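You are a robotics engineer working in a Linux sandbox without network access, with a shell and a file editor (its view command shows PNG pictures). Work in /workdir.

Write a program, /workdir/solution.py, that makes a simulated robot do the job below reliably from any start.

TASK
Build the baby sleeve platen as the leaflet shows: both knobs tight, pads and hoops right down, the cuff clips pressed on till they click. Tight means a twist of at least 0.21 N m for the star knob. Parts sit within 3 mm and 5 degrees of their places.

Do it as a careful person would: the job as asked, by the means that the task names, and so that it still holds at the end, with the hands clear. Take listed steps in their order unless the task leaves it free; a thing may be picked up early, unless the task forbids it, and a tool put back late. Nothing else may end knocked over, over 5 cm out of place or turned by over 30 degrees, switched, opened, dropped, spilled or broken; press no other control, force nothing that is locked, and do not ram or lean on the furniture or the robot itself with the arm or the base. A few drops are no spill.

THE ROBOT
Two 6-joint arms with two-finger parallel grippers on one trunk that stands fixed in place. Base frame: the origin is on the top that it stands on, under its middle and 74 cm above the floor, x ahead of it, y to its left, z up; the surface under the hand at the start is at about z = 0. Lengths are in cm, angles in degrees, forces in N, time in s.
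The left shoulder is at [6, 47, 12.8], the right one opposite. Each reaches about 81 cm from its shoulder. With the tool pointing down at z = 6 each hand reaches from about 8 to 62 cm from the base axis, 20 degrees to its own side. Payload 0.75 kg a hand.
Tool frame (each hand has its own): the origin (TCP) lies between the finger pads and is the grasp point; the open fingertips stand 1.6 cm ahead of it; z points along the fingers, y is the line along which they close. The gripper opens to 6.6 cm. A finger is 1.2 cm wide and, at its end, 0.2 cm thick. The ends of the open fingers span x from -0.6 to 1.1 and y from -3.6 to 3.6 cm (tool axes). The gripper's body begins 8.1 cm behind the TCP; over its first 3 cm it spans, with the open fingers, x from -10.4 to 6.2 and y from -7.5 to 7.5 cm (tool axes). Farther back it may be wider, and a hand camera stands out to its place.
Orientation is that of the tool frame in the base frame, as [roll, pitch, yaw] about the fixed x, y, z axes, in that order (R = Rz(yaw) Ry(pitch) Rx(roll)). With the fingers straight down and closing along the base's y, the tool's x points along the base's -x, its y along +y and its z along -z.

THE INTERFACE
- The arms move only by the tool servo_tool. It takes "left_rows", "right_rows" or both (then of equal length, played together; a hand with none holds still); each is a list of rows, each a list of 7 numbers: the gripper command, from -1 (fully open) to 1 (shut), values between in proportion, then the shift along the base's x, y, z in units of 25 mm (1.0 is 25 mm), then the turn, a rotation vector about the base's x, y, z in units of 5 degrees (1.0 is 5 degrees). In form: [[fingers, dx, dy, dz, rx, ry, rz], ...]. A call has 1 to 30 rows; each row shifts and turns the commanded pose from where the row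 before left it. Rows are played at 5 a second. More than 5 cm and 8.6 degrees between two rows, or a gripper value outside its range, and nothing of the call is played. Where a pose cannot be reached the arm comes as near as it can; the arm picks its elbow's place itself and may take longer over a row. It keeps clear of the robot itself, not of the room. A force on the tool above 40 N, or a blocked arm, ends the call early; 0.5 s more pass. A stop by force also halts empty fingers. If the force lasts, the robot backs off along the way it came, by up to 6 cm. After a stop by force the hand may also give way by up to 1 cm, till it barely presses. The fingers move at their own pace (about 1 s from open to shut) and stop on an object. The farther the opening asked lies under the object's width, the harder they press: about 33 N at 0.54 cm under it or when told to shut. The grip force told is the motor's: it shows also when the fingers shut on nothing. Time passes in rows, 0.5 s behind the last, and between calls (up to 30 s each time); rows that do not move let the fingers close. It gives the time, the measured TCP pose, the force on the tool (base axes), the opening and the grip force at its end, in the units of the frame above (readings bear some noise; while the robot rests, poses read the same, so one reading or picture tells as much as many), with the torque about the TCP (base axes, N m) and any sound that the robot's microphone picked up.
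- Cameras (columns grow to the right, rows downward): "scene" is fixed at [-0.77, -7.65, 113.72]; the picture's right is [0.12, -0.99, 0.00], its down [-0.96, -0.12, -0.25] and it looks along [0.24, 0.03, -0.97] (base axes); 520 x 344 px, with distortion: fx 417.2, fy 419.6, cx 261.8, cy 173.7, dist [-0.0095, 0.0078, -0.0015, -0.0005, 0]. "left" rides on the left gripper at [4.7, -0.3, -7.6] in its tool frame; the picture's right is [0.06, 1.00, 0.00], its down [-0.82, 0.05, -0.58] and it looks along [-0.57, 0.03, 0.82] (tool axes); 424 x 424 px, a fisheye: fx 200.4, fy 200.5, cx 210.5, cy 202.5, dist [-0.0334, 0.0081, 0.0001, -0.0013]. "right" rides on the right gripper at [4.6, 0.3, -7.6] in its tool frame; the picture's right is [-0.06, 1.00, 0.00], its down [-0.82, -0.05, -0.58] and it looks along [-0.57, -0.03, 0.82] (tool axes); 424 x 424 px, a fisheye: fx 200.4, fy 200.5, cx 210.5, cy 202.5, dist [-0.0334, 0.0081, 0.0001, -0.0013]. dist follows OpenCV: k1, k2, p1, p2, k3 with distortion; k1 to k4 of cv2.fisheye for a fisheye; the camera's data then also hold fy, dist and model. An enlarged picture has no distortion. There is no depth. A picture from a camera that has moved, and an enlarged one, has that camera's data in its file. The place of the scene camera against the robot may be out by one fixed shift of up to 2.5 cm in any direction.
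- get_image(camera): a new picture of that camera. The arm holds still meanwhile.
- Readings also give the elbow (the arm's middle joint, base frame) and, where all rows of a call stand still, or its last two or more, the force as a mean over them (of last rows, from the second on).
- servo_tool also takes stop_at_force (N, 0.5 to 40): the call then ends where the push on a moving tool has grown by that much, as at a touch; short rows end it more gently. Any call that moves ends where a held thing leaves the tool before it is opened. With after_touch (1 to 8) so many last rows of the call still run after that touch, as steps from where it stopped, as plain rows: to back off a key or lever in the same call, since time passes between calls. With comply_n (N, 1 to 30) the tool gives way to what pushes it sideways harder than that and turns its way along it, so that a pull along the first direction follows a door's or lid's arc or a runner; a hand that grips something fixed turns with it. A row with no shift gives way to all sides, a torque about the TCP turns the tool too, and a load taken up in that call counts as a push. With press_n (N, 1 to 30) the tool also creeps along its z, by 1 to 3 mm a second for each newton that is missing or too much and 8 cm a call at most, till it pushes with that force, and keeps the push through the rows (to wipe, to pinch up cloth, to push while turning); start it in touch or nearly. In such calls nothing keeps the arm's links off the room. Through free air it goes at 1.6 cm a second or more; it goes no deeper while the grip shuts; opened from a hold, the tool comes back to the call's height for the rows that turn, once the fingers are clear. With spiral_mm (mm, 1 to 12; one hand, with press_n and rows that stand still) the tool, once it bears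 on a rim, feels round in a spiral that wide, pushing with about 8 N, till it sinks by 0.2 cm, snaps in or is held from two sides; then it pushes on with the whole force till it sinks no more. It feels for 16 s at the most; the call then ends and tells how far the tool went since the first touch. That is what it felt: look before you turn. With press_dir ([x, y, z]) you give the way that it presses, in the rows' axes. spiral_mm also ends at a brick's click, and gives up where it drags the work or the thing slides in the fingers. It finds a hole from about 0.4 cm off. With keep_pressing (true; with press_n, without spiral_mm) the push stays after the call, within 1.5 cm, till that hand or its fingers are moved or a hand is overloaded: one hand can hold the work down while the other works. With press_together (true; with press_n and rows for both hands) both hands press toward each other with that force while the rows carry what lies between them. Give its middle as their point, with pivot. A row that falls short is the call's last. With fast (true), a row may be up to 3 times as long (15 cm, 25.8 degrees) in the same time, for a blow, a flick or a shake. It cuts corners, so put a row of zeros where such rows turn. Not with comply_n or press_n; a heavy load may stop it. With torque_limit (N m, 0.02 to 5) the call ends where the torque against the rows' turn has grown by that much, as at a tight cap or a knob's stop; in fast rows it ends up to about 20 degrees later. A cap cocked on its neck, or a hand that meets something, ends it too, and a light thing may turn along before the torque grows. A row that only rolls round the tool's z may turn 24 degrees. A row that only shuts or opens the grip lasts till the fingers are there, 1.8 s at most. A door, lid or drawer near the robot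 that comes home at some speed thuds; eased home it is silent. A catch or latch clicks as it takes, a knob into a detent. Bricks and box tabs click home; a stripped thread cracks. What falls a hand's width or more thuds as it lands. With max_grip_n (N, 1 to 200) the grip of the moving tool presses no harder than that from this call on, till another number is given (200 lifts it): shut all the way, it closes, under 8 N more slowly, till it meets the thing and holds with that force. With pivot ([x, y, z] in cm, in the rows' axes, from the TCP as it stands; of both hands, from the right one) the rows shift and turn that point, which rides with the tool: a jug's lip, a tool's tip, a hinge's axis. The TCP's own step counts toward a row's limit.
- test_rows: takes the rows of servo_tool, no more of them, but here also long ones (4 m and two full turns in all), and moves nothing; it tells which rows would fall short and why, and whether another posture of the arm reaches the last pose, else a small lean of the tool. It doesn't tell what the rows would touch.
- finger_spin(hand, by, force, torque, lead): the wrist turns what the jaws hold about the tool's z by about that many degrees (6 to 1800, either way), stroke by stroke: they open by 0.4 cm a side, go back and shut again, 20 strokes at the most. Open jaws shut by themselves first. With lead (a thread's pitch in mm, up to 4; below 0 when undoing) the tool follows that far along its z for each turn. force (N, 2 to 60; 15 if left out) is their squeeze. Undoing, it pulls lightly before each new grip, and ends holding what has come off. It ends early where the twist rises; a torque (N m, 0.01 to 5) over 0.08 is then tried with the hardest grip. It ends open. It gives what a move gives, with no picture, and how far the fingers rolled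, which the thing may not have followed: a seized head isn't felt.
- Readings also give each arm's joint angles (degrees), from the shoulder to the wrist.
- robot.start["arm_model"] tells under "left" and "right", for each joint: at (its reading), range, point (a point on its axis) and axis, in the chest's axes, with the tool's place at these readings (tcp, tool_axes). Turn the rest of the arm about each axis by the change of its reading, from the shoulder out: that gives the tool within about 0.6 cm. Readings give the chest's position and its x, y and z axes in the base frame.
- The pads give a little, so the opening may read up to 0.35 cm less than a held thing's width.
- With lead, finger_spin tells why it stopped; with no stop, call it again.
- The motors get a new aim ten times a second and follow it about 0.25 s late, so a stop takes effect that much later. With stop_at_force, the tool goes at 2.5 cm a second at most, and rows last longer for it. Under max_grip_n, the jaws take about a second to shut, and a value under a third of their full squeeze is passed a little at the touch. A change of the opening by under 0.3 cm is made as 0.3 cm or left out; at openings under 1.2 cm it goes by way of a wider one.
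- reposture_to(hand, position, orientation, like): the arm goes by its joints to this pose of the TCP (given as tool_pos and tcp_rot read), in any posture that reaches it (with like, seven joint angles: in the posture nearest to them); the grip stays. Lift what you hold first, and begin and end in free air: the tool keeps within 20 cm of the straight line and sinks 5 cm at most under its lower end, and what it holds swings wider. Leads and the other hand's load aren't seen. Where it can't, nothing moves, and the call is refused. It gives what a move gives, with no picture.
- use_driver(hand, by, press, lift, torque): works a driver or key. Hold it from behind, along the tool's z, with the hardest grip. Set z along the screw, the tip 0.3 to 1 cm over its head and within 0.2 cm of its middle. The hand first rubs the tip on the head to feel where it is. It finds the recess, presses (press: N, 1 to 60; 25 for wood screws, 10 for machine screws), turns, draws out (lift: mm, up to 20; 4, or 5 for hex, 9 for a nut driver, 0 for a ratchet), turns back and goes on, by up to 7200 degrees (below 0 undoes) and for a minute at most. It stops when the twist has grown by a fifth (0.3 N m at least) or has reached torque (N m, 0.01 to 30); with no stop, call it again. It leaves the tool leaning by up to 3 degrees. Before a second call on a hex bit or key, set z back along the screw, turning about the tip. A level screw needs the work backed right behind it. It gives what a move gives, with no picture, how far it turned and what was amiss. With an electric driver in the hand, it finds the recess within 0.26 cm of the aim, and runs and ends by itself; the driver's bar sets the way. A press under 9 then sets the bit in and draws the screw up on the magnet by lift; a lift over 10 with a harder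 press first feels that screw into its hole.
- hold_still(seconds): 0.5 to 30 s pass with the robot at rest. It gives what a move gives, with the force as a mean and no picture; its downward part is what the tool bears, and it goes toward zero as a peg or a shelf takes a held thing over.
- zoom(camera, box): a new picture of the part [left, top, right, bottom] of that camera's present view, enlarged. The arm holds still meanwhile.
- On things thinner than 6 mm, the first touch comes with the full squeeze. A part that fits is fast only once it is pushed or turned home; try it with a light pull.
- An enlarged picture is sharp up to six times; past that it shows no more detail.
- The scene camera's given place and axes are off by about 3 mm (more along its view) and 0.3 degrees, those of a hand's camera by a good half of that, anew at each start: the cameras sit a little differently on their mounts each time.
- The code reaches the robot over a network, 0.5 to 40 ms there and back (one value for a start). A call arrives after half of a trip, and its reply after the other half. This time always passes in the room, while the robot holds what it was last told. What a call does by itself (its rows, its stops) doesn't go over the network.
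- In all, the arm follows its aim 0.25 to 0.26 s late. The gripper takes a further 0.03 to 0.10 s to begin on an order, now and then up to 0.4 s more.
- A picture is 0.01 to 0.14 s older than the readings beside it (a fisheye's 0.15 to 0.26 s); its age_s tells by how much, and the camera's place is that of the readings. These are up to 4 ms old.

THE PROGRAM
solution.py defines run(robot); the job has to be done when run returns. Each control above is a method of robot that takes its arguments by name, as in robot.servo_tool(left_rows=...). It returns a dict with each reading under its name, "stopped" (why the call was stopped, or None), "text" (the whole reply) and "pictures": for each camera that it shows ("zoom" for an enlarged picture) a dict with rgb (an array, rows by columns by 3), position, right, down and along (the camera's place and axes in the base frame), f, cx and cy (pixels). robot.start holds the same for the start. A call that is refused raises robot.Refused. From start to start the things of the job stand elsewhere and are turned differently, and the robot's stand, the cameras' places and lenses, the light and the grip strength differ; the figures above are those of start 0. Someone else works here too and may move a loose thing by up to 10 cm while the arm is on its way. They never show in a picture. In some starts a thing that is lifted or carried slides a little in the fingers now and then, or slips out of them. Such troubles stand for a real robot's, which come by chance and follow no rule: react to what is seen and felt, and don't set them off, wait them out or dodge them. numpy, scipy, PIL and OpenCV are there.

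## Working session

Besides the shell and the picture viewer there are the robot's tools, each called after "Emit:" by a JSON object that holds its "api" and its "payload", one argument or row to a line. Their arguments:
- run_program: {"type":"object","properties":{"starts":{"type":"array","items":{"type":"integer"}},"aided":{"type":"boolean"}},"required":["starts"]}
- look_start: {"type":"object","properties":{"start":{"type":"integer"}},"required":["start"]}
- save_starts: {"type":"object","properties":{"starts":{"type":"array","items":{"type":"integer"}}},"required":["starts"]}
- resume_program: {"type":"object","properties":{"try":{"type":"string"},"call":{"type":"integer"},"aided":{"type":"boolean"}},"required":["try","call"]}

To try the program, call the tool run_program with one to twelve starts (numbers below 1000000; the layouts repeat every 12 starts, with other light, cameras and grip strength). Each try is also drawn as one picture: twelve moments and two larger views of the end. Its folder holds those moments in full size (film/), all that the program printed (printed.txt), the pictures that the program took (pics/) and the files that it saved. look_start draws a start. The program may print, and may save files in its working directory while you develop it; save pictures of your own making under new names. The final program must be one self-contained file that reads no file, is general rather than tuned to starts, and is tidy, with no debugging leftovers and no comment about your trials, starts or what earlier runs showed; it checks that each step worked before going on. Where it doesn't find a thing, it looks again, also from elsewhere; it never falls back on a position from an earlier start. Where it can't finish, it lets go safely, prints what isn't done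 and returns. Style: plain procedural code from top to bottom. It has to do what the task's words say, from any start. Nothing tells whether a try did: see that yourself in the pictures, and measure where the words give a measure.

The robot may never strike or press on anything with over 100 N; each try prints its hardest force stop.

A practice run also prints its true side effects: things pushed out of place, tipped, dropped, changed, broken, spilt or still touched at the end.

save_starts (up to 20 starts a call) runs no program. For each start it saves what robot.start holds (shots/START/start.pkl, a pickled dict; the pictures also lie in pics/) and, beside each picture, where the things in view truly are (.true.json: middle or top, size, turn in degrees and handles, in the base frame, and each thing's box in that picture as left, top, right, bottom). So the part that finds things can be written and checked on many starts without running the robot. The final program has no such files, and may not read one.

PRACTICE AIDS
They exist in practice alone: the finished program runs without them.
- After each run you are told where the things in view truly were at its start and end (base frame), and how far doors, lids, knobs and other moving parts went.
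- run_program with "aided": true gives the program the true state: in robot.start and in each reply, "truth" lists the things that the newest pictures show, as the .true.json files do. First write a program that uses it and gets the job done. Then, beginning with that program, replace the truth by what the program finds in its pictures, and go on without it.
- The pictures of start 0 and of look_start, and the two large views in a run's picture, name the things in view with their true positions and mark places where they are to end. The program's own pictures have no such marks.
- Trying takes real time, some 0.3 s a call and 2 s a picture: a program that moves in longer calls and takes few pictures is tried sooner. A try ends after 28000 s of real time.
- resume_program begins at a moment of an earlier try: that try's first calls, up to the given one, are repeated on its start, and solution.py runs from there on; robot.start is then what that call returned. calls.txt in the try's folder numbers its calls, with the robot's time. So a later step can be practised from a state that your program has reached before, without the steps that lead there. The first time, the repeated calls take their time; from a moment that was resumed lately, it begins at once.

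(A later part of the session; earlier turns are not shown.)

```bash
cd /workdir && cat src/60_plan*
```

```text
# ---------------------------------------------------------------- holds and seats

FINGERTIP = (0.36, 0, TIP)      # the middle between the fingertips, in the tool frame


def hold(width, point, yaw, pitch, cost=0.0, gape=2.0, lead=0.36, builds=True):
    """A way to take a part that is so wide: the tool's pose on it, with the fingertips' middle at the point.

    builds tells whether the part can be built in from this hold."""
    return dict(pose=pose(*point, yaw, pitch, 180) @ pose(-lead, 0, -TIP), width=width,
                gape=min(width + gape, OPEN), cost=cost, builds=builds)


def across(width, tip, places, ends=()):
    """Holds across a long part, with the fingertips so high: at places along it, and near its ends to move it."""
    return [hold(width, (x, 0, tip + 0.5 * np.sin(np.radians(abs(pitch)))), yaw, pitch, 0.7 * k + (pitch / 17) ** 2,
                 1.6, builds=x in places and abs(pitch) <= 30)
            for k, x in enumerate(places + ends) for yaw in (0, 180) for pitch in (0, 15, -15, 30, -30, 42, -42)]


def clip_holds():
    """By the ends of the tab when it stands; by the ends of the body at any slant; and across one end, to move it."""
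    holds = [hold(2.46, (0, 0, 1.8), yaw, pitch, abs(pitch) / 8) for yaw in (0, 180) for pitch in (0, 15, -15)]
    for yaw, pitch in itertools.product((0, 180), (45, -45, 52, -52, 38, -38, 90, -90, 70, -70, 110, -110, 0, 20, -20)):
        tip = apply(pose(0, 0, 0.8, yaw, pitch), (0, 0, -0.3))
        holds.append(hold(5.2, tip, yaw, pitch, 1.0, builds=False))
    for rest, end, yaw, pitch in itertools.product((pose(), *alike('clip', SHAPES['clip']['rests'][1])), (2, -2), (90, -90), (0, 35, -35)):
        way = hold(1.6, apply(rest, (0, end, 0.8)) * (1, 1, 0) + (0, 0, 0.5), yaw, pitch, 5.0, builds=False)
        holds.append(dict(way, pose=inv(rest) @ way['pose']))
    return holds


def knob_holds():
    """From above; and at a steep slant, to stand it up when it has fallen over."""
    holds = [hold(2.8, (0, 0, 1.0), yaw, pitch, (pitch / 20) ** 2, lead=0, builds=pitch == 0)
             for yaw in range(0, 360, 72) for pitch in (0, 20, -20, 40, -40)]
    for yaw, pitch, way in itertools.product(range(0, 360, 24), (32, 48, 82, 128, 136), (1, -1)):
        if pitch < 90 or yaw % 72 == 0:
            tip = apply(pose(0, 0, 1.5, yaw, pitch), (0, 0, -0.1 if pitch > 90 else -0.6))
            holds.append(hold(2.8, tip, yaw + 90 - 90 * way, way * pitch, 6.0, builds=False))
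    return holds


def riser_holds():
    """As it stands, and as it lies when it has fallen over."""
    lying = [way for way in across(3.0, 1.7, (), (0.0, 4.0, -4.0)) if way['pose'][2, 2] < -0.9]
    return across(2.8, 1.0, (2.0, -1.0), (4.5, -4.5)) + [dict(way, pose=inv(ON_SIDE) @ way['pose']) for way in lying]


HOLDS = dict(riser=riser_holds(), bed=across(4.0, 0.6, (-1.0, -4.0), (0.3, -5.0)),
             bar=across(2.4, 0.25, (0.0,), (4.0, -4.0)), pad=across(3.0, 0.48, (0.0,), (4.5, -4.5)),
             hoop=across(5.8, 0.3, (0.0,), (4.5, -4.5)), clip=clip_holds(), knob=knob_holds())


def pushes(x, top, gape):
    """Ways to press a built-in part down with the fingertips so far apart."""
    return [dict(hold(0, (x, 0, top), yaw, pitch, (pitch / 15) ** 2), gape=gape)
            for yaw in range(0, 360, 180 if gape else 45) for pitch in (0, 15, -15, 30, -30)]


FASTENINGS = dict(riser=pushes(5, RISER, 0), bed=pushes(8.4, BED, 0), bar=pushes(0, BAR, 0), pad=pushes(0, 0.9, 1.2),
                  hoop=pushes(0, 1.3, 4.9), **{kind: [way for way in HOLDS[kind] if way['builds']] for kind in ('knob', 'clip')})


def rakes(kind, top, x, half):
    """Ways to draw a part along with the open fingertips behind a long side: straight, or round its far corner.

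    The fingers turn the part when they are offset from its middle.  A rake has the tool's poses
    when it touches the part, at several slants, the run-up to them, and the arc of its pull."""
    ways, low = [], max(top - 1.1, 0.35)
    for inward, along in itertools.product((1, -1), (0, 1.8, 3.2, -1.8, -3.2)):
        side = pose(x, -inward * half, 0, inward * 90)
        hull = apply(inv(side), SHAPES[kind]['hull'])
        pivot = apply(side, (hull[:, 0].max(), hull[:, 1].min() if along > 0 else hull[:, 1].max(), 0))
        touches = [side @ pose(-(top - low) * np.tan(np.radians(slant + 14)), along, low, pitch=slant)
                   @ pose(yaw=flip, roll=180) @ pose(0.13 if flip else -0.86, 0, -TIP)
                   for slant in (0, 15, 30, 42, 48) for flip in (0, 180)]
        ways.append(dict(touches=np.array(touches), direction=side[:3, 0], run_up=0.8, gape=OPEN, pivot=pivot,
                         radius=apply(inv(side), pivot)[1] - along if along else np.inf))
    return ways


def tows():
    """The same for the base, which is too heavy to rake: the fingers grip a pin, and the base trails behind it."""
    ways = []
    for (x, y, _), course in itertools.product(PINS, range(0, 360, 30)):
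        direction = turn([0, 0, course])[:, 0]
        radius = (TRAIL ** 2 + x ** 2 + y ** 2) / np.cross((x, y, 0), direction)[2]
        touches = [pose(x, y, 3.7, yaw, pitch, 180) @ pose(-0.36) for yaw in range(0, 360, 30) for pitch in (0, 20, -20, 40, -40)]
        ways.append(dict(touches=np.array(touches), direction=direction, run_up=0.0, gape=2.6, width=0.55,
                         pivot=(x, y, 0) + radius * np.cross(UP, direction), radius=radius))
    return ways


def drags(width, tip, ends):
    """The same for a part that is gripped too near an end to be lifted: it slides straight along."""
    holds = across(width, tip, ends)
    return [dict(holds[0], touches=np.array([way['pose'] for way in holds]), direction=turn([0, 0, course])[:, 0],
                 run_up=0.0, radius=np.inf) for course in range(0, 360, 45)]


def raked(way, length):
    """A part's motion, in its own frame, when the fingers draw it so far."""
    if way['radius'] == np.inf:
        return pose(*way['direction'] * length)
    return pose(*way['pivot'], np.degrees(length / way['radius'])) @ pose(*-way['pivot'])


TRAIL = 7.5             # how far from its middle the base rubs on the table, on the whole
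RAKES = dict(base=tows(), knob=[], clip=[],
             riser=rakes('riser', RISER, 0, 1.4) + drags(2.8, 1.0, (8, -8)),
             bed=rakes('bed', RIM, -2.5, 2.0) + drags(4.0, 0.6, (1.8, -10.5)),
             bar=rakes('bar', BAR, 0, 1.2), pad=rakes('pad', 0.9, 0, 1.5), hoop=rakes('hoop', 1.3, 0, 2.9))


def seat_rule(seats, on, entry, keys, stages, slack=0.5, lead=0.0):
    """Where a kind goes (poses on the base) and what guides it there.

    Its guides take it at the keys (x, y on the part); it first meets them entry cm above
    its seat, lead cm along its length.  It is lowered to each of the stages (heights) in
    turn, and may then be slack cm too high."""
    return dict(seats=seats, on=on, entry=entry, keys=np.c_[keys, np.zeros(len(keys))], stages=stages, slack=slack, lead=(lead, 0, 0))


BED_X, DECK = STUD_X - BED_HOLE, PLATE + RISER
RULES = dict(
    riser=seat_rule([pose(STUD_X - 8, y, PLATE) for y in ROWS], 'base', STUD_TOP - PLATE, [(8, 0), (1.7, 0)], (4.5, 3.1, 0), lead=8),
    bed=seat_rule([pose(BED_X, y, DECK) for y in ROWS], 'base', STUD_TOP - DECK, [(BED_HOLE, 0), (5.3, 0)], (1.5, 0), lead=BED_HOLE),
    bar=seat_rule([pose(STUD_X, 0, DECK + BED, 90)], 'base', STUD_TOP - DECK - BED, [(ROW_Y, 0), (-ROW_Y, 0)], (1.2, 0)),
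    knob=seat_rule([pose(STUD_X, y, DECK + BED + BAR) for y in ROWS], 'base', STUD_TOP - DECK - BED - BAR, [(0, 0)], (0.55,), 0.3),
    pad=seat_rule([pose(BED_X + POCKET_X, y, DECK + FLOOR) for y in ROWS], 'bed', RIM - FLOOR, [(6, 0), (-6, 0)], (0.05,), 0.35),
    hoop=seat_rule([pose(BED_X + POCKET_X, y, DECK + BED) for y in ROWS], 'bed', RIM - BED + 0.3, [(7, 0), (-7, 0)], (0,)),
    clip=seat_rule([pose(BED_X + PEG_X, y, DECK + BED) for y in ROWS], 'bed', RIM - BED, [(0, 1.8), (0, -1.8)], (0.4,)))
ORDER = list(RULES)
OVER = 8.0              # height of the hand over its work when it travels


def loose(kind):
    return [part for part in resting() if part['kind'] == kind and part['seat'] is None]


def built(kind):
    return [part for part in parts if part['kind'] == kind and part['seat'] is not None]


def finished(part):
    """Whether a built-in part is home, or has been tried often enough."""
    return part['home'] or part['tries'] >= 3


def free_seats(kind):
    return [seat for seat in RULES[kind]['seats'] if all(size(gap(seat, part['seat'])[:3]) > 2 for part in built(kind))]


def support_of(kind, seat, among=parts):
    supports = [part for part in among if part['kind'] == RULES[kind]['on'] and in_platen(part)]
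    return min(supports, key=lambda part: 0 if part['seat'] is None else abs(part['seat'][1, 3] - seat[1, 3]))


def platen(site, steps):
    """The platen as it will stand at the site when so many kinds of part are built in."""
    return [dict(kind='base', pose=site, seat=None)] + [dict(kind=kind, pose=site @ seat, seat=seat)
                                                        for kind in ORDER[:steps] for seat in RULES[kind]['seats']]


# ---------------------------------------------------------------- planning

setbacks = {}           # extra costs of the holds that have failed, by kind, hand and hold


def pose_costs(hand, poses, opening, solids, touched=NO_SOLIDS):
    """How awkward each tool pose is, with the way down to it; infinite where it can't be taken.

    Only the fingertips may come near the table and the touched solids."""
    q, over = solve(hand, poses), solve(hand, pose(z=OVER) @ poses)
    free = np.minimum(leeway(hand, q), leeway(hand, over))
    good = (free > 0.4) & (poses[:, 2, 2] < -0.55)
    costs = np.full(len(poses), np.inf)
    if good.any():
        balls = gripper_balls(opening)
        room = np.min([clearance(hand, q[good], solids, balls, table=False), clearance(hand, over[good], solids, balls) - 1,
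                       clearance(hand, q[good], touched, balls[balls[:, 3] > 0.2])], 0)
        stretch = np.linalg.norm(poses[good, :3, 3] - arms[hand]['shoulder'], axis=1)
        costs[good] = np.where(room > 0.2, 3 * ramp(room, 1.5, 0) + 4 * ramp(free[good], 8, 0) ** 2 + stretch / 25, np.inf)
    return costs


def hold_costs(kind, poses, solids, touched=NO_SOLIDS, building=False):
    """Costs of holding a part at each of the poses: an array by pose, hand and hold."""
    poses = np.reshape(poses, (-1, 4, 4))
    costs = np.full((len(poses), 2, len(HOLDS[kind])), np.inf)
    for (i, hand), (k, way) in itertools.product(enumerate(HANDS), enumerate(HOLDS[kind])):
        if len(poses) and (way['builds'] or not building):
            costs[:, i, k] = (pose_costs(hand, poses @ way['pose'], way['gape'], solids, touched)
                              + way['cost'] * (1 if building else 0.3) + setbacks.get((kind, hand, k), 0))
    return costs


def fixed_solids(*but):
    return np.concatenate([solids_of(resting(*but)), trunk_solids()])


def taking_costs(part):
    """Costs of taking a loose part where it lies: an array by hand and hold."""
    beneath = list(filter(in_platen, resting())) if perched(part) else []
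    return hold_costs(part['kind'], part['pose'], fixed_solids(part, *beneath), solids_of(beneath))[0]


def seat_costs(part, seat, site):
    """Costs of building a part in at a seat: an array by the seat's equal poses, hand and hold."""
    kind = part['kind']
    standing = platen(site, ORDER.index(kind))
    support = support_of(kind, seat, standing)
    others = [other_part for other_part in standing if other_part is not support] + built(kind)
    solids = np.concatenate([solids_of(others), solids_of([the('leaflet')] if the('leaflet')['pose'] is not None else []), trunk_solids()])
    return hold_costs(kind, alike(kind, raised(site @ seat, RULES[kind]['stages'][-1])), solids, solids_of([support]), building=True)


def hulls_at(kind, poses):
    return np.einsum('...hi,pi->...ph', poses[..., :3, :3], SHAPES[kind]['hull']) + poses[..., None, :3, 3]


def footprint(site):
    """The room over the table that the finished platen takes, and that the base passes on its way there."""
    return np.array([placed(block(-16.5, 10.75, -7.7, 7.7, -1, 8), site), placed(block(-10.75, 10.75, -7.5, 7.5, -1, 8), the('base')['pose'])])


def free_places(part, site):
    """A spread of poses at which a part can be put down, away from other parts and the platen's site."""
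    kind, shape = part['kind'], SHAPES[part['kind']]
    solids = np.concatenate([fixed_solids(part), placed(footprint(site), pose(), 1.5)])
    spots = lattice((15, 51, -48, 48, 0, 0), 3)
    rests = [pose()]
    if lean(part['pose']) > 45:
        rests = [TIPPING] if kind == 'riser' else rests + [S for rest in shape['rests'][1:2] for S in alike(kind, rest)]
    turns = np.array([pose(yaw=yaw) @ rest @ pose(*-middle(kind) * (1, 1, 0))
                      for rest in rests for yaw in range(0, 360 // (shape['symmetry'] if len(rests) == 1 else 1), 30)])
    poses = np.array([pose(*spot) for spot in spots])[:, None] @ turns
    room = np.array([np.minimum(distances(hull, solids), inside_sides(hull) - 2).min(-1) for hull in hulls_at(kind, poses)])
    liking = room.clip(max=5) - np.abs(spots[:, :1] - 32) / 30
    chosen = []
    for x, y in itertools.product((21, 33, 45), range(-42, 43, 12)):
        near = np.nonzero((np.abs(spots[:, :2] - (x, y)) <= 6).all(1))[0]
        chosen += [poses[near[s], t] for t, s in enumerate(liking[near].argmax(0)) if room[near[s], t] > 1.2]
    return np.reshape(chosen, (-1, 4, 4))


def cheapest(plans):
    return min(plans, key=lambda plan: plan['cost'], default=dict(cost=np.inf))


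def best_carry(part, total, targets, final):
    """The cheapest of the carries, whose costs are given by target, hand and hold."""
    k, i, j = np.unravel_index(total.argmin(), total.shape)
    return dict(cost=total.min(), part=part, hand=HANDS[i], hold=j, target=targets[k], final=final)


def plan_direct(part, seat, site):
    """The carry that takes a part straight to a seat."""
    return best_carry(part, taking_costs(part) + seat_costs(part, seat, site), alike(part['kind'], seat), True)


def plan_staged(part, site):
    """The carry to a place on the table from which the part gets to a seat best."""
    kind, places, taking = part['kind'], free_places(part, site), taking_costs(part)
    if not len(places) or taking.min() == np.inf:
        return dict(cost=np.inf)
    there = hold_costs(kind, places, np.concatenate([fixed_solids(part), solids_of(platen(site, ORDER.index(kind) + 1))]))
    onward = np.min([seat_costs(part, seat, site).min(0) for seat in free_seats(kind)], 0)
    for _ in range(3):
        from_place = np.minimum((there + onward).min((1, 2)) + 8, 100)
        by_place = there + from_place[:, None, None]
        onward = np.minimum(onward, by_place.min(0))
    return best_carry(part, taking + by_place, places, False)


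def plan_rake(part, judge, solids):
    """The best way to draw a part along the table past the solids; judge gives the costs of an array of its poses."""
    kind, T, lengths, plans = part['kind'], part['pose'], np.array([1.5, 2.5, 3.5, 4.5, 6, 7.5, 9, 11, 13]), []
    ends = np.reshape([T @ raked(way, length) for way in RAKES[kind] for length in lengths], (-1, 4, 4))
    verdicts = judge(ends).reshape(-1, len(lengths))
    for (way, ends, verdict), hand in itertools.product(zip(RAKES[kind], ends.reshape(-1, len(lengths), 4, 4), verdicts), HANDS):
        starts = T @ pose(*-way['run_up'] * way['direction']) @ way['touches']
        first = pose_costs(hand, starts, way['gape'], solids, solids_of([part])) + 4 * (1 + starts[:, 2, 2])
        if first.min() == np.inf or verdict.min() == np.inf:
            continue
        hulls = hulls_at(kind, np.array([T, *ends]))
        room, to_trunk = distances(hulls, solids).min(-1), distances(hulls, trunk_solids()).min(-1)
        grazing = ramp(np.minimum.accumulate(room[1:]), min(0.6, room[0] - 0.4), -1.0)
        clear = (grazing < 1) & (np.minimum.accumulate(to_trunk[1:]) > min(0.6, to_trunk[0] - 0.4))
        last = pose_costs(hand, (ends[:, None] @ way['touches']).reshape(-1, 4, 4), way['gape'], solids).reshape(len(ends), -1)
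        outcome = np.where(clear, verdict + 2 * ramp(room[1:], 2.5, 0.5) + 8 * grazing + lengths / 6, np.inf)
        total = first + 0.3 * np.maximum.accumulate(last) + outcome[:, None] + (way['radius'] != np.inf)
        k, j = np.unravel_index(total.argmin(), total.shape)
        plans.append(dict(cost=total.min() + setbacks.get((kind, hand, 'rake'), 0), part=part, hand=hand, hold='rake', rake=way,
                          touch=way['touches'][j], length=lengths[k], target=ends[k]))
    return cheapest(plans)


def plan_fetch(part, site):
    """A move that gets a loose part out of the way, or to where it can be built in from."""
    kind, solids = part['kind'], fixed_solids(part)
    plan = plan_staged(part, site)
    if plan['cost'] < np.inf:
        return plan

    def judge(poses):
        gain = poses[:, 0, 3] - part['pose'][0, 3]
        return np.minimum(hold_costs(kind, poses, solids).min((1, 2)), np.where(gain > 1, 40 - gain, np.inf))
    return plan_rake(part, judge, solids)


def site_costs(sites):
    """For each of an array of poses of the base, the cost of the seat that is hardest to reach, and of beds near the trunk."""
    costs = []
    for kind in ORDER:
        for seat in RULES[kind]['seats']:
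            goals = sites[:, None] @ np.array(alike(kind, seat))
            costs.append(hold_costs(kind, goals, trunk_solids(), building=True).reshape(len(sites), -1).min(1))
    room = distances(hulls_at('bed', sites[:, None] @ np.array(RULES['bed']['seats'])), trunk_solids()).min((1, 2))
    return np.max(costs, 0) + np.where(room > 1.0, 4 * ramp(room, 2.5, 1.0), np.inf)


def plan_site():
    """The move that the base needs for all its seats to be within reach, or None."""
    base = the('base')
    present = site_costs(base['pose'][None])[0]
    print('  site', round(present, 1))  # dev
    if present < 7.5:
        return None

    def judge(sites):
        gain = sites[:, 0, 3] - base['pose'][0, 3]
        return np.minimum(2 * site_costs(sites), np.where(gain > 1, 60 - gain, np.inf))
    plan = plan_rake(base, judge, trunk_solids())
    return plan if plan['cost'] < 2 * present + 5 else None


def in_the_way(part, site):
    """Whether a loose part lies where the platen will be, or would be hard to take beside it."""
    kind, base = part['kind'], the('base')
    room = distances(hulls_at(kind, part['pose']), footprint(site)).min()
    if room > 8:
        return False
    solids = np.concatenate([fixed_solids(part, base), solids_of([dict(base, pose=site)])])
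    alone, beside = (hold_costs(kind, part['pose'], np.concatenate([solids, more])).min()
                     for more in (NO_SOLIDS, solids_of(platen(site, ORDER.index(kind) + 1))))
    return beside > alone + 4 or (room < 0.8 and (kind != 'riser' or site is not base['pose']))


def preparations():
    """Moves to make while the base is bare: clear its site, draw it there, and fetch what can't be gripped."""
    siting = plan_site()
    site = the('base')['pose'] if siting is None else siting['target']
    everything = [part for kind in ORDER for part in loose(kind)]
    yield from (plan_fetch(part, site) for part in everything if in_the_way(part, site))
    if siting:
        yield siting
    yield from (plan_fetch(part, site) for part in everything if taking_costs(part).min() == np.inf)


def plan_fastening(part):
    """The best way to press or screw a built-in part home."""
    kind = part['kind']
    beneath = [p for p in resting() if in_platen(p) and (p['seat'] is None or abs(p['seat'][1, 3] - part['seat'][1, 3]) < 6)]
    return cheapest(dict(cost=pose_costs(hand, (part['pose'] @ way['pose'])[None], way['gape'], fixed_solids(*beneath), solids_of(beneath))[0]
                         + way['cost'] + setbacks.get((kind, hand, ('fasten', k)), 0), part=part, hand=hand, hold=('fasten', k), way=way)
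                    for hand in HANDS for k, way in enumerate(FASTENINGS[kind]))


def plan_move(kind):
    """The next move, when it is the turn of this kind."""
    site = the('base')['pose']
    for part in (part for some in ORDER for part in loose(some) if perched(part)):
        plan = cheapest(plan_direct(part, seat, site) for seat in free_seats(kind) if part['kind'] == kind)
        plan = plan if plan['cost'] < np.inf else plan_fetch(part, site)
        if plan['cost'] < np.inf:
            return plan
    for part in built(kind):
        if not finished(part):
            return plan_fastening(part)
    for plan in () if built('riser') else preparations():
        if plan['cost'] < np.inf:
            return plan
    plans = [plan_direct(part, seat, site) for part in loose(kind) for seat in free_seats(kind)]
    costs = np.minimum([plan['cost'] for plan in plans], 50)
    print('  plan', kind, costs.round(1))  # dev
    if costs.min(initial=50) < 50:
        return plans[np.argmin(costs + 0.9 * costs[::-1] * (len(costs) == 4))]
    return cheapest(plan_fetch(part, site) for part in loose(kind))
```

```bash
cd /workdir && cat src/00_head.py src/40_world.py; cat dev/p22.py; cat sims.sh
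```

```text
"""Build the baby sleeve platen.

The scene camera finds the parts; the hand cameras then measure every part, and the
place it goes to, by fitting its known edges.  Lengths are in cm, angles in degrees.
A pose is a 4 x 4 matrix; a part's own frame has its origin in the middle of its
underside, and x along its length.
"""
import functools
import itertools

import cv2
import numpy as np
from scipy.ndimage import gaussian_filter1d
from scipy.spatial.transform import Rotation


# ---------------------------------------------------------------- poses

def unit(v):
    return v / (np.linalg.norm(v, axis=-1, keepdims=True) + 1e-12)


def turn(vector):
    """Rotation matrix of a rotation vector in degrees."""
    return cv2.Rodrigues(np.radians(np.asarray(vector, float)))[0]


def pose(x=0.0, y=0.0, z=0.0, yaw=0.0, pitch=0.0, roll=0.0):
    T = np.eye(4)
    T[:3, :3] = turn([0, 0, yaw]) @ turn([0, pitch, 0]) @ turn([roll, 0, 0])
    T[:3, 3] = x, y, z
    return T


def inv(T):
    S = np.eye(4)
    S[:3, :3] = T[:3, :3].T
    S[:3, 3] = -S[:3, :3] @ T[:3, 3]
    return S


def apply(T, points):
    return np.asarray(points, float) @ T[:3, :3].T + T[:3, 3]


def moved(T, step):
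    """T shifted by step[:3] and turned about its own origin by step[3:] (base axes)."""
    S = T.copy()
    S[:3, :3] = turn(step[3:6]) @ T[:3, :3]
    S[:3, 3] += step[:3]
    return S


def raised(T, height):
    return moved(T, np.array([0, 0, height, 0, 0, 0.0]))


def gap(T, S):
    """The step that takes T to S."""
    angle = Rotation.from_matrix(S[:3, :3] @ T[:3, :3].T).as_rotvec(degrees=True)
    return np.r_[S[:3, 3] - T[:3, 3], angle]


def heading(T):
    return np.degrees(np.arctan2(T[1, 0], T[0, 0]))


def lean(T):
    return np.degrees(np.arccos(np.clip(T[2, 2], -1, 1)))


def size(v):
    return float(np.linalg.norm(v))


def spread(*deviations, axes=np.eye(4)):
    """Covariance of a step with these deviations along and about the axes of a pose."""
    scaled = np.kron(np.eye(2), axes[:3, :3]) * deviations
    return scaled @ scaled.T




# ---------------------------------------------------------------- the room
# A part is a dict: its kind, its pose (None while it is lost), and once it is built in,
# its seat, which is its pose on the base, its sway there, whether it is fast (screwed tight or clicked on),
# and whether it has been seen to be home.

parts = []
NO_SOLIDS = np.zeros((0, 6, 4))
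scene = {}          # the scene camera's place and the error of its height; the table's sides
SWAY = 1.3          # how far a part can turn on its pins
FOOT = 13.0         # radius of the ball round its foot that an arm refuses to enter
OVERHANG = 3.5      # how far the arms may go beyond the table's sides


def the(kind):
    return next(part for part in parts if part['kind'] == kind)


def carried(part):
    return any(arms[hand]['load'] is part for hand in HANDS)


def resting(*but):
    """The parts whose places are known and that are not in a hand."""
    return [part for part in parts if part['pose'] is not None and not carried(part) and all(part is not p for p in but)]


def in_platen(part):
    return part['kind'] == 'base' or part['seat'] is not None


def perched(part):
    """Whether a loose part lies on something instead of on the table."""
    return part['seat'] is None and not np.allclose(laid(part['kind'], part['pose']), part['pose'], atol=0.01)


def carrier(part):
    """The part that this one moves with: its bed, or else itself."""
    return support_of(part['kind'], part['seat']) if part['seat'] is not None and RULES[part['kind']]['on'] == 'bed' else part


def seat_pose(kind, seat):
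    support = support_of(kind, seat)
    return support['pose'] @ (seat if support['seat'] is None else inv(support['seat']) @ seat)


def move_platen(T):
    """Note the base's pose, and with it that of all that is built in."""
    the('base')['pose'] = T
    for part in (part for kind in ORDER for part in built(kind)):
        pivot = RULES[part['kind']]['keys'].mean(0)
        part['pose'] = None if T is None else seat_pose(part['kind'], part['seat']) @ pose(*pivot, part['sway']) @ pose(*-pivot)


def group_of(some, origin):
    return [(part['kind'], inv(origin) @ part['pose']) for part in some]


def bodies_of(some, origin):
    """Parts as bodies for a fit, one for each part; those that are built in can sway about their guides."""
    bodies = []
    for part in some:
        sway = np.zeros(6)
        if part['seat'] is not None:
            pivot = apply(part['pose'], RULES[part['kind']]['keys'].mean(0))
            sway = SWAY / 2 * np.r_[np.radians(np.cross(UP, origin[:3, 3] - pivot)), UP]
        bodies.append((group_of([p for p in some if carrier(p) is part], origin), np.outer(sway, sway)))
    return bodies


def solids_of(some, T=np.eye(4)):
    return np.concatenate([NO_SOLIDS, *[placed(SHAPES[part['kind']]['solids'], T @ part['pose']) for part in some]])


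def beam(a, b, half):
    along = unit(b - a)
    across = unit(np.cross(along, [0.01, 0.02, 1]))
    T = pose(*a)
    T[:3, :3] = np.c_[along, across, np.cross(along, across)]
    return placed(block(-half, size(b - a) + half, -half, half, -half, half), T)


def octagon(centre, radius, height):
    side = 0.42 * radius
    return [placed(block(-radius, radius, -side, side, -2, height), pose(*centre, 0, yaw)) for yaw in (0, 45, 90, 135)]


def trunk_solids():
    """The pole with its head, and the two plinths that the arms turn on."""
    origin = pose(*belief['errors'][:, :2].mean(0))
    solids = [block(-3.8, 3.8, -3.8, 3.8, 0, 7), beam(np.array([0, 0, 5.0]), np.array([-16, 0, 56.0]), 2.5),
              block(-18, -10, -6, 6, 60, 74), *octagon((0, 0), 5, 1)]
    for hand in HANDS:
        solids += octagon(arms[hand]['shoulder'][:2], 10.5, 2) + octagon(arms[hand]['shoulder'][:2], 7, 17)
    return placed(np.array(solids), origin)


def arm_solids(hand, q):
    """Upper arm, forearm, and the gripper with its fingers."""
    elbow, wrist, T = where(hand, q)
    return np.array([beam(arms[hand]['shoulder'] + [0, 0, 4], elbow, 4.5), beam(elbow, wrist, 4.0),
                     placed(block(-12.5, 6.5, -4, 4, -20, -7), T), placed(block(-3, 3, -8, 8, -12, -4), T),
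                     placed(block(-2, 2.5, -5.5, 5.5, -4, 2), T)])


def other(hand):
    return HANDS[1 - HANDS.index(hand)]


def obstacles(hand, *but):
    return np.concatenate([solids_of(resting(*but)), trunk_solids(), arm_solids(other(hand), joints(other(hand)))])


@functools.lru_cache(maxsize=200)
def gripper_balls(opening):
    """Balls that cover the gripper, as rows of place (tool frame) and radius."""
    balls = []
    for side, back in itertools.product((1, -1), (0, 0.8, 1.7, 2.7, 4, 5.5, 7.2)):
        for outer in (1, -1) if back else (1,):
            ends = [finger_corner(side, across, outer, back, opening) for across in (1, -1)]
            balls += [[*point, 0.06 * back] for point in np.linspace(*ends, 3 if back > 1 else 2)]
    for box in ((-2.5, 2.5, -7.5, 7.5, -11, -7.6), (5.9, 5.9, -1.2, 1.2, -9.6, -7.4), (-10.7, -5, -2.5, 2.5, -10.3, -10.3),
                (-12.2, -12.2, -2.5, 2.5, -13.4, -13.4), (-8.7, 3, -2.5, 2.5, -16, -16)):
        balls += [[*point, 0.6] for point in lattice(box, 5.1)]
    return np.array(balls)


def inside_sides(points):
    """How far points lie inside the nearer side of the table."""
    return np.minimum(points[..., 1] - scene['sides'][0], scene['sides'][1] - points[..., 1])


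def clearance(hand, q, solids, balls, table=True):
    """For each row of joints, how far the balls on the tool and the arm stay from the solids and the room's limits."""
    elbow, wrist, T = where(hand, q)
    on_tool, as_read = (np.einsum('nij,pj->npi', S[:, :3, :3], balls[:, :3]) + S[:, None, :3, 3] for S in (T, forward(hand, q)))
    upper = about(2, q[:, 0]) @ about(1, q[:, 1])
    on_arm = np.stack([elbow + share * (wrist - elbow) for share in np.linspace(0, 1, 5)]
                      + [elbow + upper @ (-6, side, 0) for side in (3, -3)], 1)
    points, radii = np.concatenate([on_tool, on_arm], 1), np.r_[balls[:, 3], np.full(5, 4.5), 2.0, 2.0]
    room = np.minimum(distances(points, solids), inside_sides(points) + OVERHANG)
    off_foot = np.linalg.norm(as_read - [*arms[hand]['shoulder'][:2], -1], axis=2) - FOOT
    if table:
        room = np.minimum(room, points[..., 2])
    return np.minimum((room - radii).min(1), (off_foot - balls[:, 3])[:, :len(gripper_balls(OPEN))].min(1))


def tool_balls(hand):
    """The gripper as it is now, with what it holds."""
    balls, load = gripper_balls(round(now[hand + '_grip_width'], 1)), arms[hand]['load']
    if load is None:
        return balls
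    hull = apply(load['grip'], SHAPES[load['kind']]['hull'])
    return np.vstack([balls, np.c_[hull, np.zeros(len(hull))]])


# ---------------------------------------------------------------- routes

TUCKED = np.array([0, -20.0, 100, 0, 100, 0])
STANCES = (TUCKED, np.array([0, -5.0, 75, 0, 110, 0]), np.array([0, -5.0, 105, 0, 80, 0]))


def detours(hand, a, b):
    """Ways from the joints a to the joints b, as lists of waypoints."""
    def lifted(q, height):
        return solve(hand, raised(where(hand, q)[2], height))

    def drawn_in(q, stance, roll):
        return np.r_[q[0], stance[1:5], roll[5]]
    yield [b]
    for height in (4, 9, 16):
        yield [lifted(a, height), b]
        yield [lifted(b, height), b]
        yield [lifted(a, height), lifted(b, height), b]
    for stance, height in itertools.product(STANCES, (0, 8)):
        for first, second in ((a, b), (a, a), (b, b)):
            yield [lifted(a, height), drawn_in(a, stance, first), drawn_in(b, stance, second), lifted(b, height), b]


def travel(robot, hand, goal):
    """Take the arm to these joints, clear of everything that is known."""
    start, solids, balls = joints(hand), obstacles(hand), tool_balls(hand)
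    wanted = min(2.5, clearance(hand, np.array([start, goal]), solids, balls).min() - 0.3)
    best, most = None, -np.inf
    for way in detours(hand, start, goal):
        if leeway(hand, np.array(way)).min() < min(0, leeway(hand, np.array([start, goal])).min()) - 0.5:
            continue
        room = clearance(hand, paced(hand, [start, *way], 2.5), solids, balls).min()
        if room > most:
            best, most = way, room
        if room >= wanted:
            break
    print('  travel', hand, goal.round(), 'ways', best and len(best), 'room', round(most, 1), round(wanted, 1))  # dev
    if most < min(0.5, wanted):
        raise Trouble('no clear way')
    stopped = drive(robot, hand, best)
    if stopped:
        raise Trouble(stopped)


def park(robot, hand):
    if np.abs(joints(hand) - TUCKED).max() > 8:
        travel(robot, hand, TUCKED)
exec(open('/workdir/dev/sim.py').read().split("if __name__")[0])
r=R();r.start=pickle.load(open('/workdir/shots/11/start.pkl','rb'));set_up(r)
S=[S for k,S in layout(11) if k=='clip' and S[1,3]<0][0]
print(S.round(2),apply(S,middle('clip')),apply(S,(0,2.6,.8)),apply(S,(0,-2.6,.8)))
for k,w in enumerate(HOLDS['clip']):
    T=S@w['pose']
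    if T[2,2]>-.55: continue
    q=solve('right',T);o=solve('right',raised(T,8));B=gripper_balls(w['gape'])
    f=(np.linalg.norm(apply(T,B[:,:3])-[6,-47,-1],axis=1)-B[:,3]).min()
    if min(leeway('right',q),leeway('right',o))>-3: print(k,w['width'],q.round(),'lee',leeway('right',q).round(),leeway('right',o).round(),'foot',f.round(1),'trunk',(distances(apply(T,B[:,:3]),trunk_solids())-B[:,3]).min().round(1),(distances(apply(raised(T,8),B[:,:3]),trunk_solids())-B[:,3]).min().round(1))
#!/bin/bash
echo "$@" | tr ' ' '\n' | OMP_NUM_THREADS=1 OPENBLAS_NUM_THREADS=1 xargs -P2 -n1 python3 dev/sim.py > /tmp/sims.txt
sort -n /tmp/sims.txt | awk '{n=gsub(/\[[a-z]/,"&"); r=gsub(/RAKE/,"&"); printf "%s:%s/%d/%d ", $1,$2,n,r}'; echo; grep FAIL /tmp/sims.txt | sed -e 's/ (*[0-9]*)//g' | cut -c1-420
```

```bash
cd /workdir && cat src/30_arm.py
```

```text
# ---------------------------------------------------------------- arm kinematics
# Joints here are: swing, shoulder, elbow, forearm roll, wrist bend, tool roll.

HANDS = ('left', 'right')
SLACK = np.array([0.25, 0.55, 0.3, 0, 0, 0])     # half the play that friction gives a joint
STIFFNESS = np.array([122, 440, 380, 90, 150, 25.0])      # of the joints, N cm per degree
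INWARD, OUTWARD = 75.6, 50.0                              # how far an arm may swing
TOOL_AXES = np.array([[0.0, 0, 1], [0, 1, 0], [-1, 0, 0]])

now = {}        # the newest readings
arms = {}       # for each hand: its dimensions, commanded joints, grip and load


class Trouble(Exception):
    """A step did not work; the caller may look again and retry."""


class Displaced(Trouble):
    """The platen is not where it was."""


def set_up_arm(hand):
    model = now['arm_model'][hand]
    points = np.array(model['point'] + [model['tcp']]) + now['chest position']
    upper = points[3] - points[1]
    outward = np.cross(model['axis'][1], UP)
    side = np.sign(points[1, 1])
    limits = np.array(model['range'])[[0, 1, 3, 4, 5, 6]] + [4.0, -4.0]
    limits[0] = sorted([-INWARD * side, OUTWARD * side])
    limits[2, 0], limits[3], limits[4, 0] = 25, [-80, 80], 8
    arms[hand] = dict(shoulder=points[1], upper=size(upper), fore=size(points[5] - points[3]),
                      tool=size(points[7] - points[5]), side=side, limits=limits, grip=-1.0, load=None, busy=False,
                      bend=np.degrees(np.arctan2(upper @ outward, upper[2])) - model['at'][1])
    arms[hand].update({'aim': joints(hand), 'calibrated': False, 'fingers found': False, 'lens': now['pictures'][hand],
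                       'camera': inv(read_pose(hand)) @ camera_pose(now['pictures'][hand])})


def about(axis, degrees):
    """Rotation matrices about the x, y or z axis (0, 1, 2) for an array of angles."""
    a = np.radians(degrees)
    i, j = (axis + 1) % 3, (axis + 2) % 3
    R = np.zeros(np.shape(a) + (3, 3))
    R[..., axis, axis] = 1
    R[..., i, i] = R[..., j, j] = np.cos(a)
    R[..., j, i], R[..., i, j] = np.sin(a), -np.sin(a)
    return R


def links(hand, q):
    """Elbow, wrist and tool pose at the joints q (or at an array of them)."""
    arm, q = arms[hand], np.asarray(q, float)
    swing = about(2, q[..., 0])
    elbow = arm['shoulder'] + arm['upper'] * (swing @ about(1, q[..., 1] + arm['bend']))[..., 2]
    fore = swing @ about(1, q[..., 1] + q[..., 2] - 90)
    wrist = elbow + arm['fore'] * fore[..., 0]
    T = np.zeros(q.shape[:-1] + (4, 4))
    T[..., :3, :3] = fore @ about(0, q[..., 3]) @ about(1, q[..., 4]) @ about(0, q[..., 5]) @ TOOL_AXES
    T[..., :3, 3] = wrist + arm['tool'] * T[..., :3, 2]
    T[..., 3, 3] = 1
    return elbow, wrist, T


def forward(hand, q):
    return links(hand, q)[2]


def backward(hand, T):
    """Joints for a tool pose (or an array of them); out of reach, the elbow comes out straight."""
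    arm = arms[hand]
    wrist = T[..., :3, 3] - arm['tool'] * T[..., :3, 2] - arm['shoulder']
    swing = np.degrees(np.arctan2(wrist[..., 1], wrist[..., 0]))
    out, far = np.hypot(wrist[..., 0], wrist[..., 1]), np.linalg.norm(wrist, axis=-1)
    cosine = (far ** 2 - arm['upper'] ** 2 - arm['fore'] ** 2) / (2 * arm['upper'] * arm['fore'])
    fold = np.arccos(np.clip(cosine, -1, 1))
    lead = np.arctan2(arm['fore'] * np.sin(fold), arm['upper'] + arm['fore'] * np.cos(fold))
    shoulder = np.degrees(np.arctan2(out, wrist[..., 2]) - lead) - arm['bend']
    elbow = np.degrees(fold) + arm['bend']
    fore = about(2, swing) @ about(1, shoulder + elbow - 90)
    W = np.swapaxes(fore, -1, -2) @ T[..., :3, :3] @ TOOL_AXES.T
    hand_joints = np.degrees([np.arctan2(W[..., 1, 0], -W[..., 2, 0]), np.arccos(np.clip(W[..., 0, 0], -1, 1)),
                              np.arctan2(W[..., 0, 1], W[..., 0, 2])])
    return np.stack([swing, shoulder, elbow, *hand_joints], -1)


def leeway(hand, q):
    """Degrees left to the nearest joint limit; negative beyond one or out of reach."""
    limits = arms[hand]['limits']
    return np.minimum(q - limits[:, 0], limits[:, 1] - q).min(-1)


def read_pose(hand):
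    roll, pitch, yaw = now[hand + '_tcp_rot']
    return pose(*now[hand + '_tool_pos'], yaw, pitch, roll)


def joints(hand):
    return backward(hand, read_pose(hand))


# ---------------------------------------------------------------- where the arms truly are
# Each arm's errors: its shift against the scene camera (3), the offsets of its joints (6)
# and their sag (4).  A Kalman filter learns them from what the hand cameras see, along
# with how far the platen has been pushed (x, y, yaw).

DOUBT = np.array([0.3, 0.3, 0.4, 1.2, 1.5, 1.5, 2.0, 2.0, 2.0, 0.5, 0.5, 0.5, 0.5])
DRIFT = np.array([0.02, 0.02, 0.02, 0.04, 0.06, 0.06, 0.1, 0.1, 0.1, 0, 0, 0, 0])
belief = {}


def forget_errors():
    shared = np.diag(np.r_[1.5, 1.5, np.zeros(len(DOUBT) - 2)] ** 2)
    doubt = np.kron(np.eye(2), np.diag(DOUBT ** 2)) + np.kron(np.ones((2, 2)), shared)
    belief.update(errors=np.zeros((2, len(DOUBT))), doubt=np.pad(doubt, (0, 3)))


def unsettle(reach):
    """Note that the platen may have been pushed by about so many cm."""
    belief['doubt'][-3:, -3:] += np.diag([reach, reach, 4 * reach]) ** 2


def joint_errors(hand, q, errors):
    elbow, wrist, T = links(hand, q)
    swing = about(2, q[..., 0])
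    out, across, tool = swing[..., 0], swing[..., 1], T[..., :3, 2]
    loads = [np.sum((wrist - arms[hand]['shoulder']) * out, -1) / 15 - 2.7, np.sum((wrist - elbow) * out, -1) / 8 - 3,
             np.sum(tool * across, -1) * 2, np.sum(tool * out, -1) * 2]
    total = np.zeros_like(q) + errors[3:9]
    total[..., 1:5] += np.stack(loads, -1) * errors[9:]
    return total


def where(hand, q, change=0.0):
    """True elbow, wrist and tool pose when the joints read q."""
    errors = belief['errors'][HANDS.index(hand)] + change
    elbow, wrist, T = links(hand, q + joint_errors(hand, q, errors))
    T[..., :3, 3] += errors[:3]
    return elbow + errors[:3], wrist + errors[:3], T


def tool(hand):
    return where(hand, joints(hand))[2]


def solve(hand, T):
    """What the joints must read for the tool to be truly at T."""
    errors = belief['errors'][HANDS.index(hand)]
    true = backward(hand, pose(*-errors[:3]) @ T)
    return true - joint_errors(hand, true - joint_errors(hand, true, errors), errors)


def learn(hand, seen, known, noise, is_platen):
    """Update the errors from a body seen at one pose and known to be at another.

    Gives the step by which the platen seems to have been pushed, or None if the sight isn't credible."""
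    q, index, n = joints(hand), HANDS.index(hand), len(DOUBT)
    in_tool = inv(tool(hand)) @ seen
    slope = np.zeros((6, 2, n))
    slope[:, index] = np.array([gap(seen, where(hand, q, e)[2] @ in_tool) for e in 0.01 * np.eye(n)]).T / 0.01
    level = np.eye(6)[:, [0, 1, 5]]
    slope = np.c_[slope.reshape(6, -1), -level * is_platen]
    drift = np.diag(np.r_[np.kron(np.eye(2)[index], DRIFT ** 2), 0, 0, 0])
    doubt = belief['doubt'] + drift / 2
    miss, weight = gap(seen, known), np.linalg.inv(slope @ doubt @ slope.T + noise)
    print('    surprise', round(miss @ weight @ miss, 1))  # dev
    if miss @ weight @ miss > 36:
        belief['doubt'] = doubt + 6 * drift
        unsettle(0.3 * is_platen)
        return None
    gain = doubt @ slope.T @ weight
    step = gain @ miss
    belief.update(errors=belief['errors'] + step[:-3].reshape(2, n), doubt=doubt - gain @ slope @ doubt)
    return level @ step[-3:]


# ---------------------------------------------------------------- moving

def play(robot, hand, path, rest=1, **options):
    """Command the joints along the path, then rest so many rows.  Tells why it stopped."""
    arm = arms[hand]
    poses = forward(hand, np.vstack([arm['aim'], *path]))
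    rows = [[arm['grip'], *(gap(a, b) / [2.5, 2.5, 2.5, 5, 5, 5]).tolist()] for a, b in zip(poses, poses[1:])]
    rows += [[arm['grip']] + [0.0] * 6] * rest
    fell_short = False
    for first in range(0, len(rows), 30):
        now.update(robot.servo_tool(**{hand + '_rows': rows[first:first + 30]}, **options))
        remarks(hand)  # dev
        if now['stopped']:
            arm['aim'] = joints(hand)
            return now['stopped']
        fell_short |= 'out of reach' in now['text']
    if len(path):
        arm['aim'] = joints(hand) if fell_short else np.array(path[-1])
    return None


def paced(hand, waypoints, stride):
    """Joint steps through the waypoints that move the tool by at most stride cm, eased at both ends."""
    dense = np.vstack([waypoints[0]] + [np.linspace(a, b, 13)[1:] for a, b in zip(waypoints, waypoints[1:])])
    poses = forward(hand, dense)
    steps = np.array([gap(a, b) for a, b in zip(poses, poses[1:])])
    effort = np.maximum(np.linalg.norm(steps[:, :3], axis=1) / stride, np.linalg.norm(steps[:, 3:], axis=1) / 7.5)
    done = np.r_[0, np.cumsum(effort + 1e-9)]
    n = int(np.ceil(done[-1] + (1.5 if done[-1] > 0.5 else 0)))
    speed = np.minimum(np.minimum(np.arange(n) + 1, n - np.arange(n)) / 2.5, 1)
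    marks = np.cumsum(speed) / speed.sum() * done[-1]
    return np.stack([np.interp(marks, done, joint) for joint in dense.T], 1)


def push(hand):
    return now[hand + '_wrist_force'][2]


def bearing(hand, q, force):
    """How far beyond q the joints must be commanded for the fingertips to push with this force."""
    tips = forward(hand, q + np.vstack([np.zeros(6), 0.01 * np.eye(6)]))[:, :3] @ [0, 0, TIP, 1]
    return np.degrees((tips[1:] - tips[0]) / 0.01) @ force / STIFFNESS


def drive(robot, hand, waypoints, stride=4.0, touch=np.inf, force=(0, 0, 0), wobble=0.0, **options):
    """Take the joints through the waypoints, with the play taken up in the way they go.

    The fingertips push with the force at the end, and swing wobble cm to all sides on the way.
    While the upward force stays under touch, what is left between command and reading
    is friction and sag, and is noted so."""
    arm, start = arms[hand], joints(hand)
    aims = [arm['aim']]
    for a, b in zip([start, *waypoints], waypoints):
        lag = np.sign(b - a) * SLACK * (np.abs(b - a) > 0.05)
        aims.append(b + lag + bearing(hand, b, force))
    path = paced(hand, aims, stride)
    rows = np.arange(len(path))
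    swing = np.degrees(wobble / arm['tool']) * np.sin(0.8 * rows) * ramp(rows[::-1], 0, 3)
    path[:, 3:5] += swing[:, None] * np.c_[np.cos(0.21 * rows), np.sin(0.21 * rows)]
    stopped = play(robot, hand, path, **options)
    if push(hand) < touch and not stopped and not any(force):
        q = joints(hand)
        went = np.abs(q - start) > 0.12
        noted = q + np.where(went, lag, arm['aim'] - q).clip(-SLACK, SLACK)
        trust = np.where((SLACK > 0) | (np.abs(q - start).max() > 3), 1.0, 0.5)
        arm['aim'] = arm['aim'] + trust * (noted - arm['aim'])
    return stopped


def shift(robot, hand, T, stride=2.0, **options):
    """Take the tool to T in a straight line."""
    start = tool(hand)
    step = gap(start, T)
    n = int(max(size(step[:3]) / 2.5, size(step[3:]) / 15)) + 1
    path = solve(hand, np.array([moved(start, step * (k + 1) / n) for k in range(n)]))
    if leeway(hand, path).min() < -3:
        raise Trouble('out of reach')
    return drive(robot, hand, list(path), stride, **options)


def trimmed(hand, T, point):
    """Joints that put a point riding with the tool in its place, without the two stickiest joints moving."""
    q, used = solve(hand, T), [1, 3, 4, 5]
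    q[[0, 2]] = joints(hand)[[0, 2]]
    for _ in range(2):
        poses = where(hand, q + np.vstack([np.zeros(6), 0.01 * np.eye(6)[used]]))[2]
        miss = np.array([np.r_[apply(T, point) - apply(S, point), gap(S, T)[5]] for S in poses])
        q[used] += np.linalg.lstsq((miss[0] - miss[1:]).T / 0.01, miss[0], rcond=0.02)[0]
    return q


def steer(robot, hand, T, point=(0, 0, 0), within=0.07):
    """Take the tool to T in free air, and correct it till the point is within so many cm, sideways."""
    goal = solve(hand, T)
    for _ in range(3):
        if np.abs(joints(hand) - goal)[[0, 2]].max() > 0.3 and shift(robot, hand, T, rest=0):
            raise Trouble(now['stopped'])
    if np.abs(joints(hand) - goal)[[0, 2]].max() > 1.8:
        raise Trouble("the %s arm won't go where it is sent" % hand)
    for _ in range(3):
        miss = apply(T, point) - apply(tool(hand), point)
        if size(miss * [1, 1, 0.5]) < within and abs(gap(tool(hand), T)[5]) < 0.4:
            break
        if drive(robot, hand, [trimmed(hand, T, point)], rest=0):
            raise Trouble(now['stopped'])
    print('    steered', (apply(tool(hand), point) - apply(T, point)).round(2), gap(T, tool(hand))[3:].round(1))  # dev


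def roll(robot, hand, angle, step, **options):
    """Turn the tool about its own axis, so many degrees a row."""
    n = int(abs(angle) / step) + 1
    return play(robot, hand, arms[hand]['aim'] + np.outer(np.arange(1, n + 1) / n, [0, 0, 0, 0, 0, angle]), **options)


def set_fingers(robot, hand, opening):
    arms[hand]['grip'] = float(np.clip(1 - 2 * opening / OPEN, -1, 1))
    play(robot, hand, [], rest=2)
    return now[hand + '_grip_width']
```

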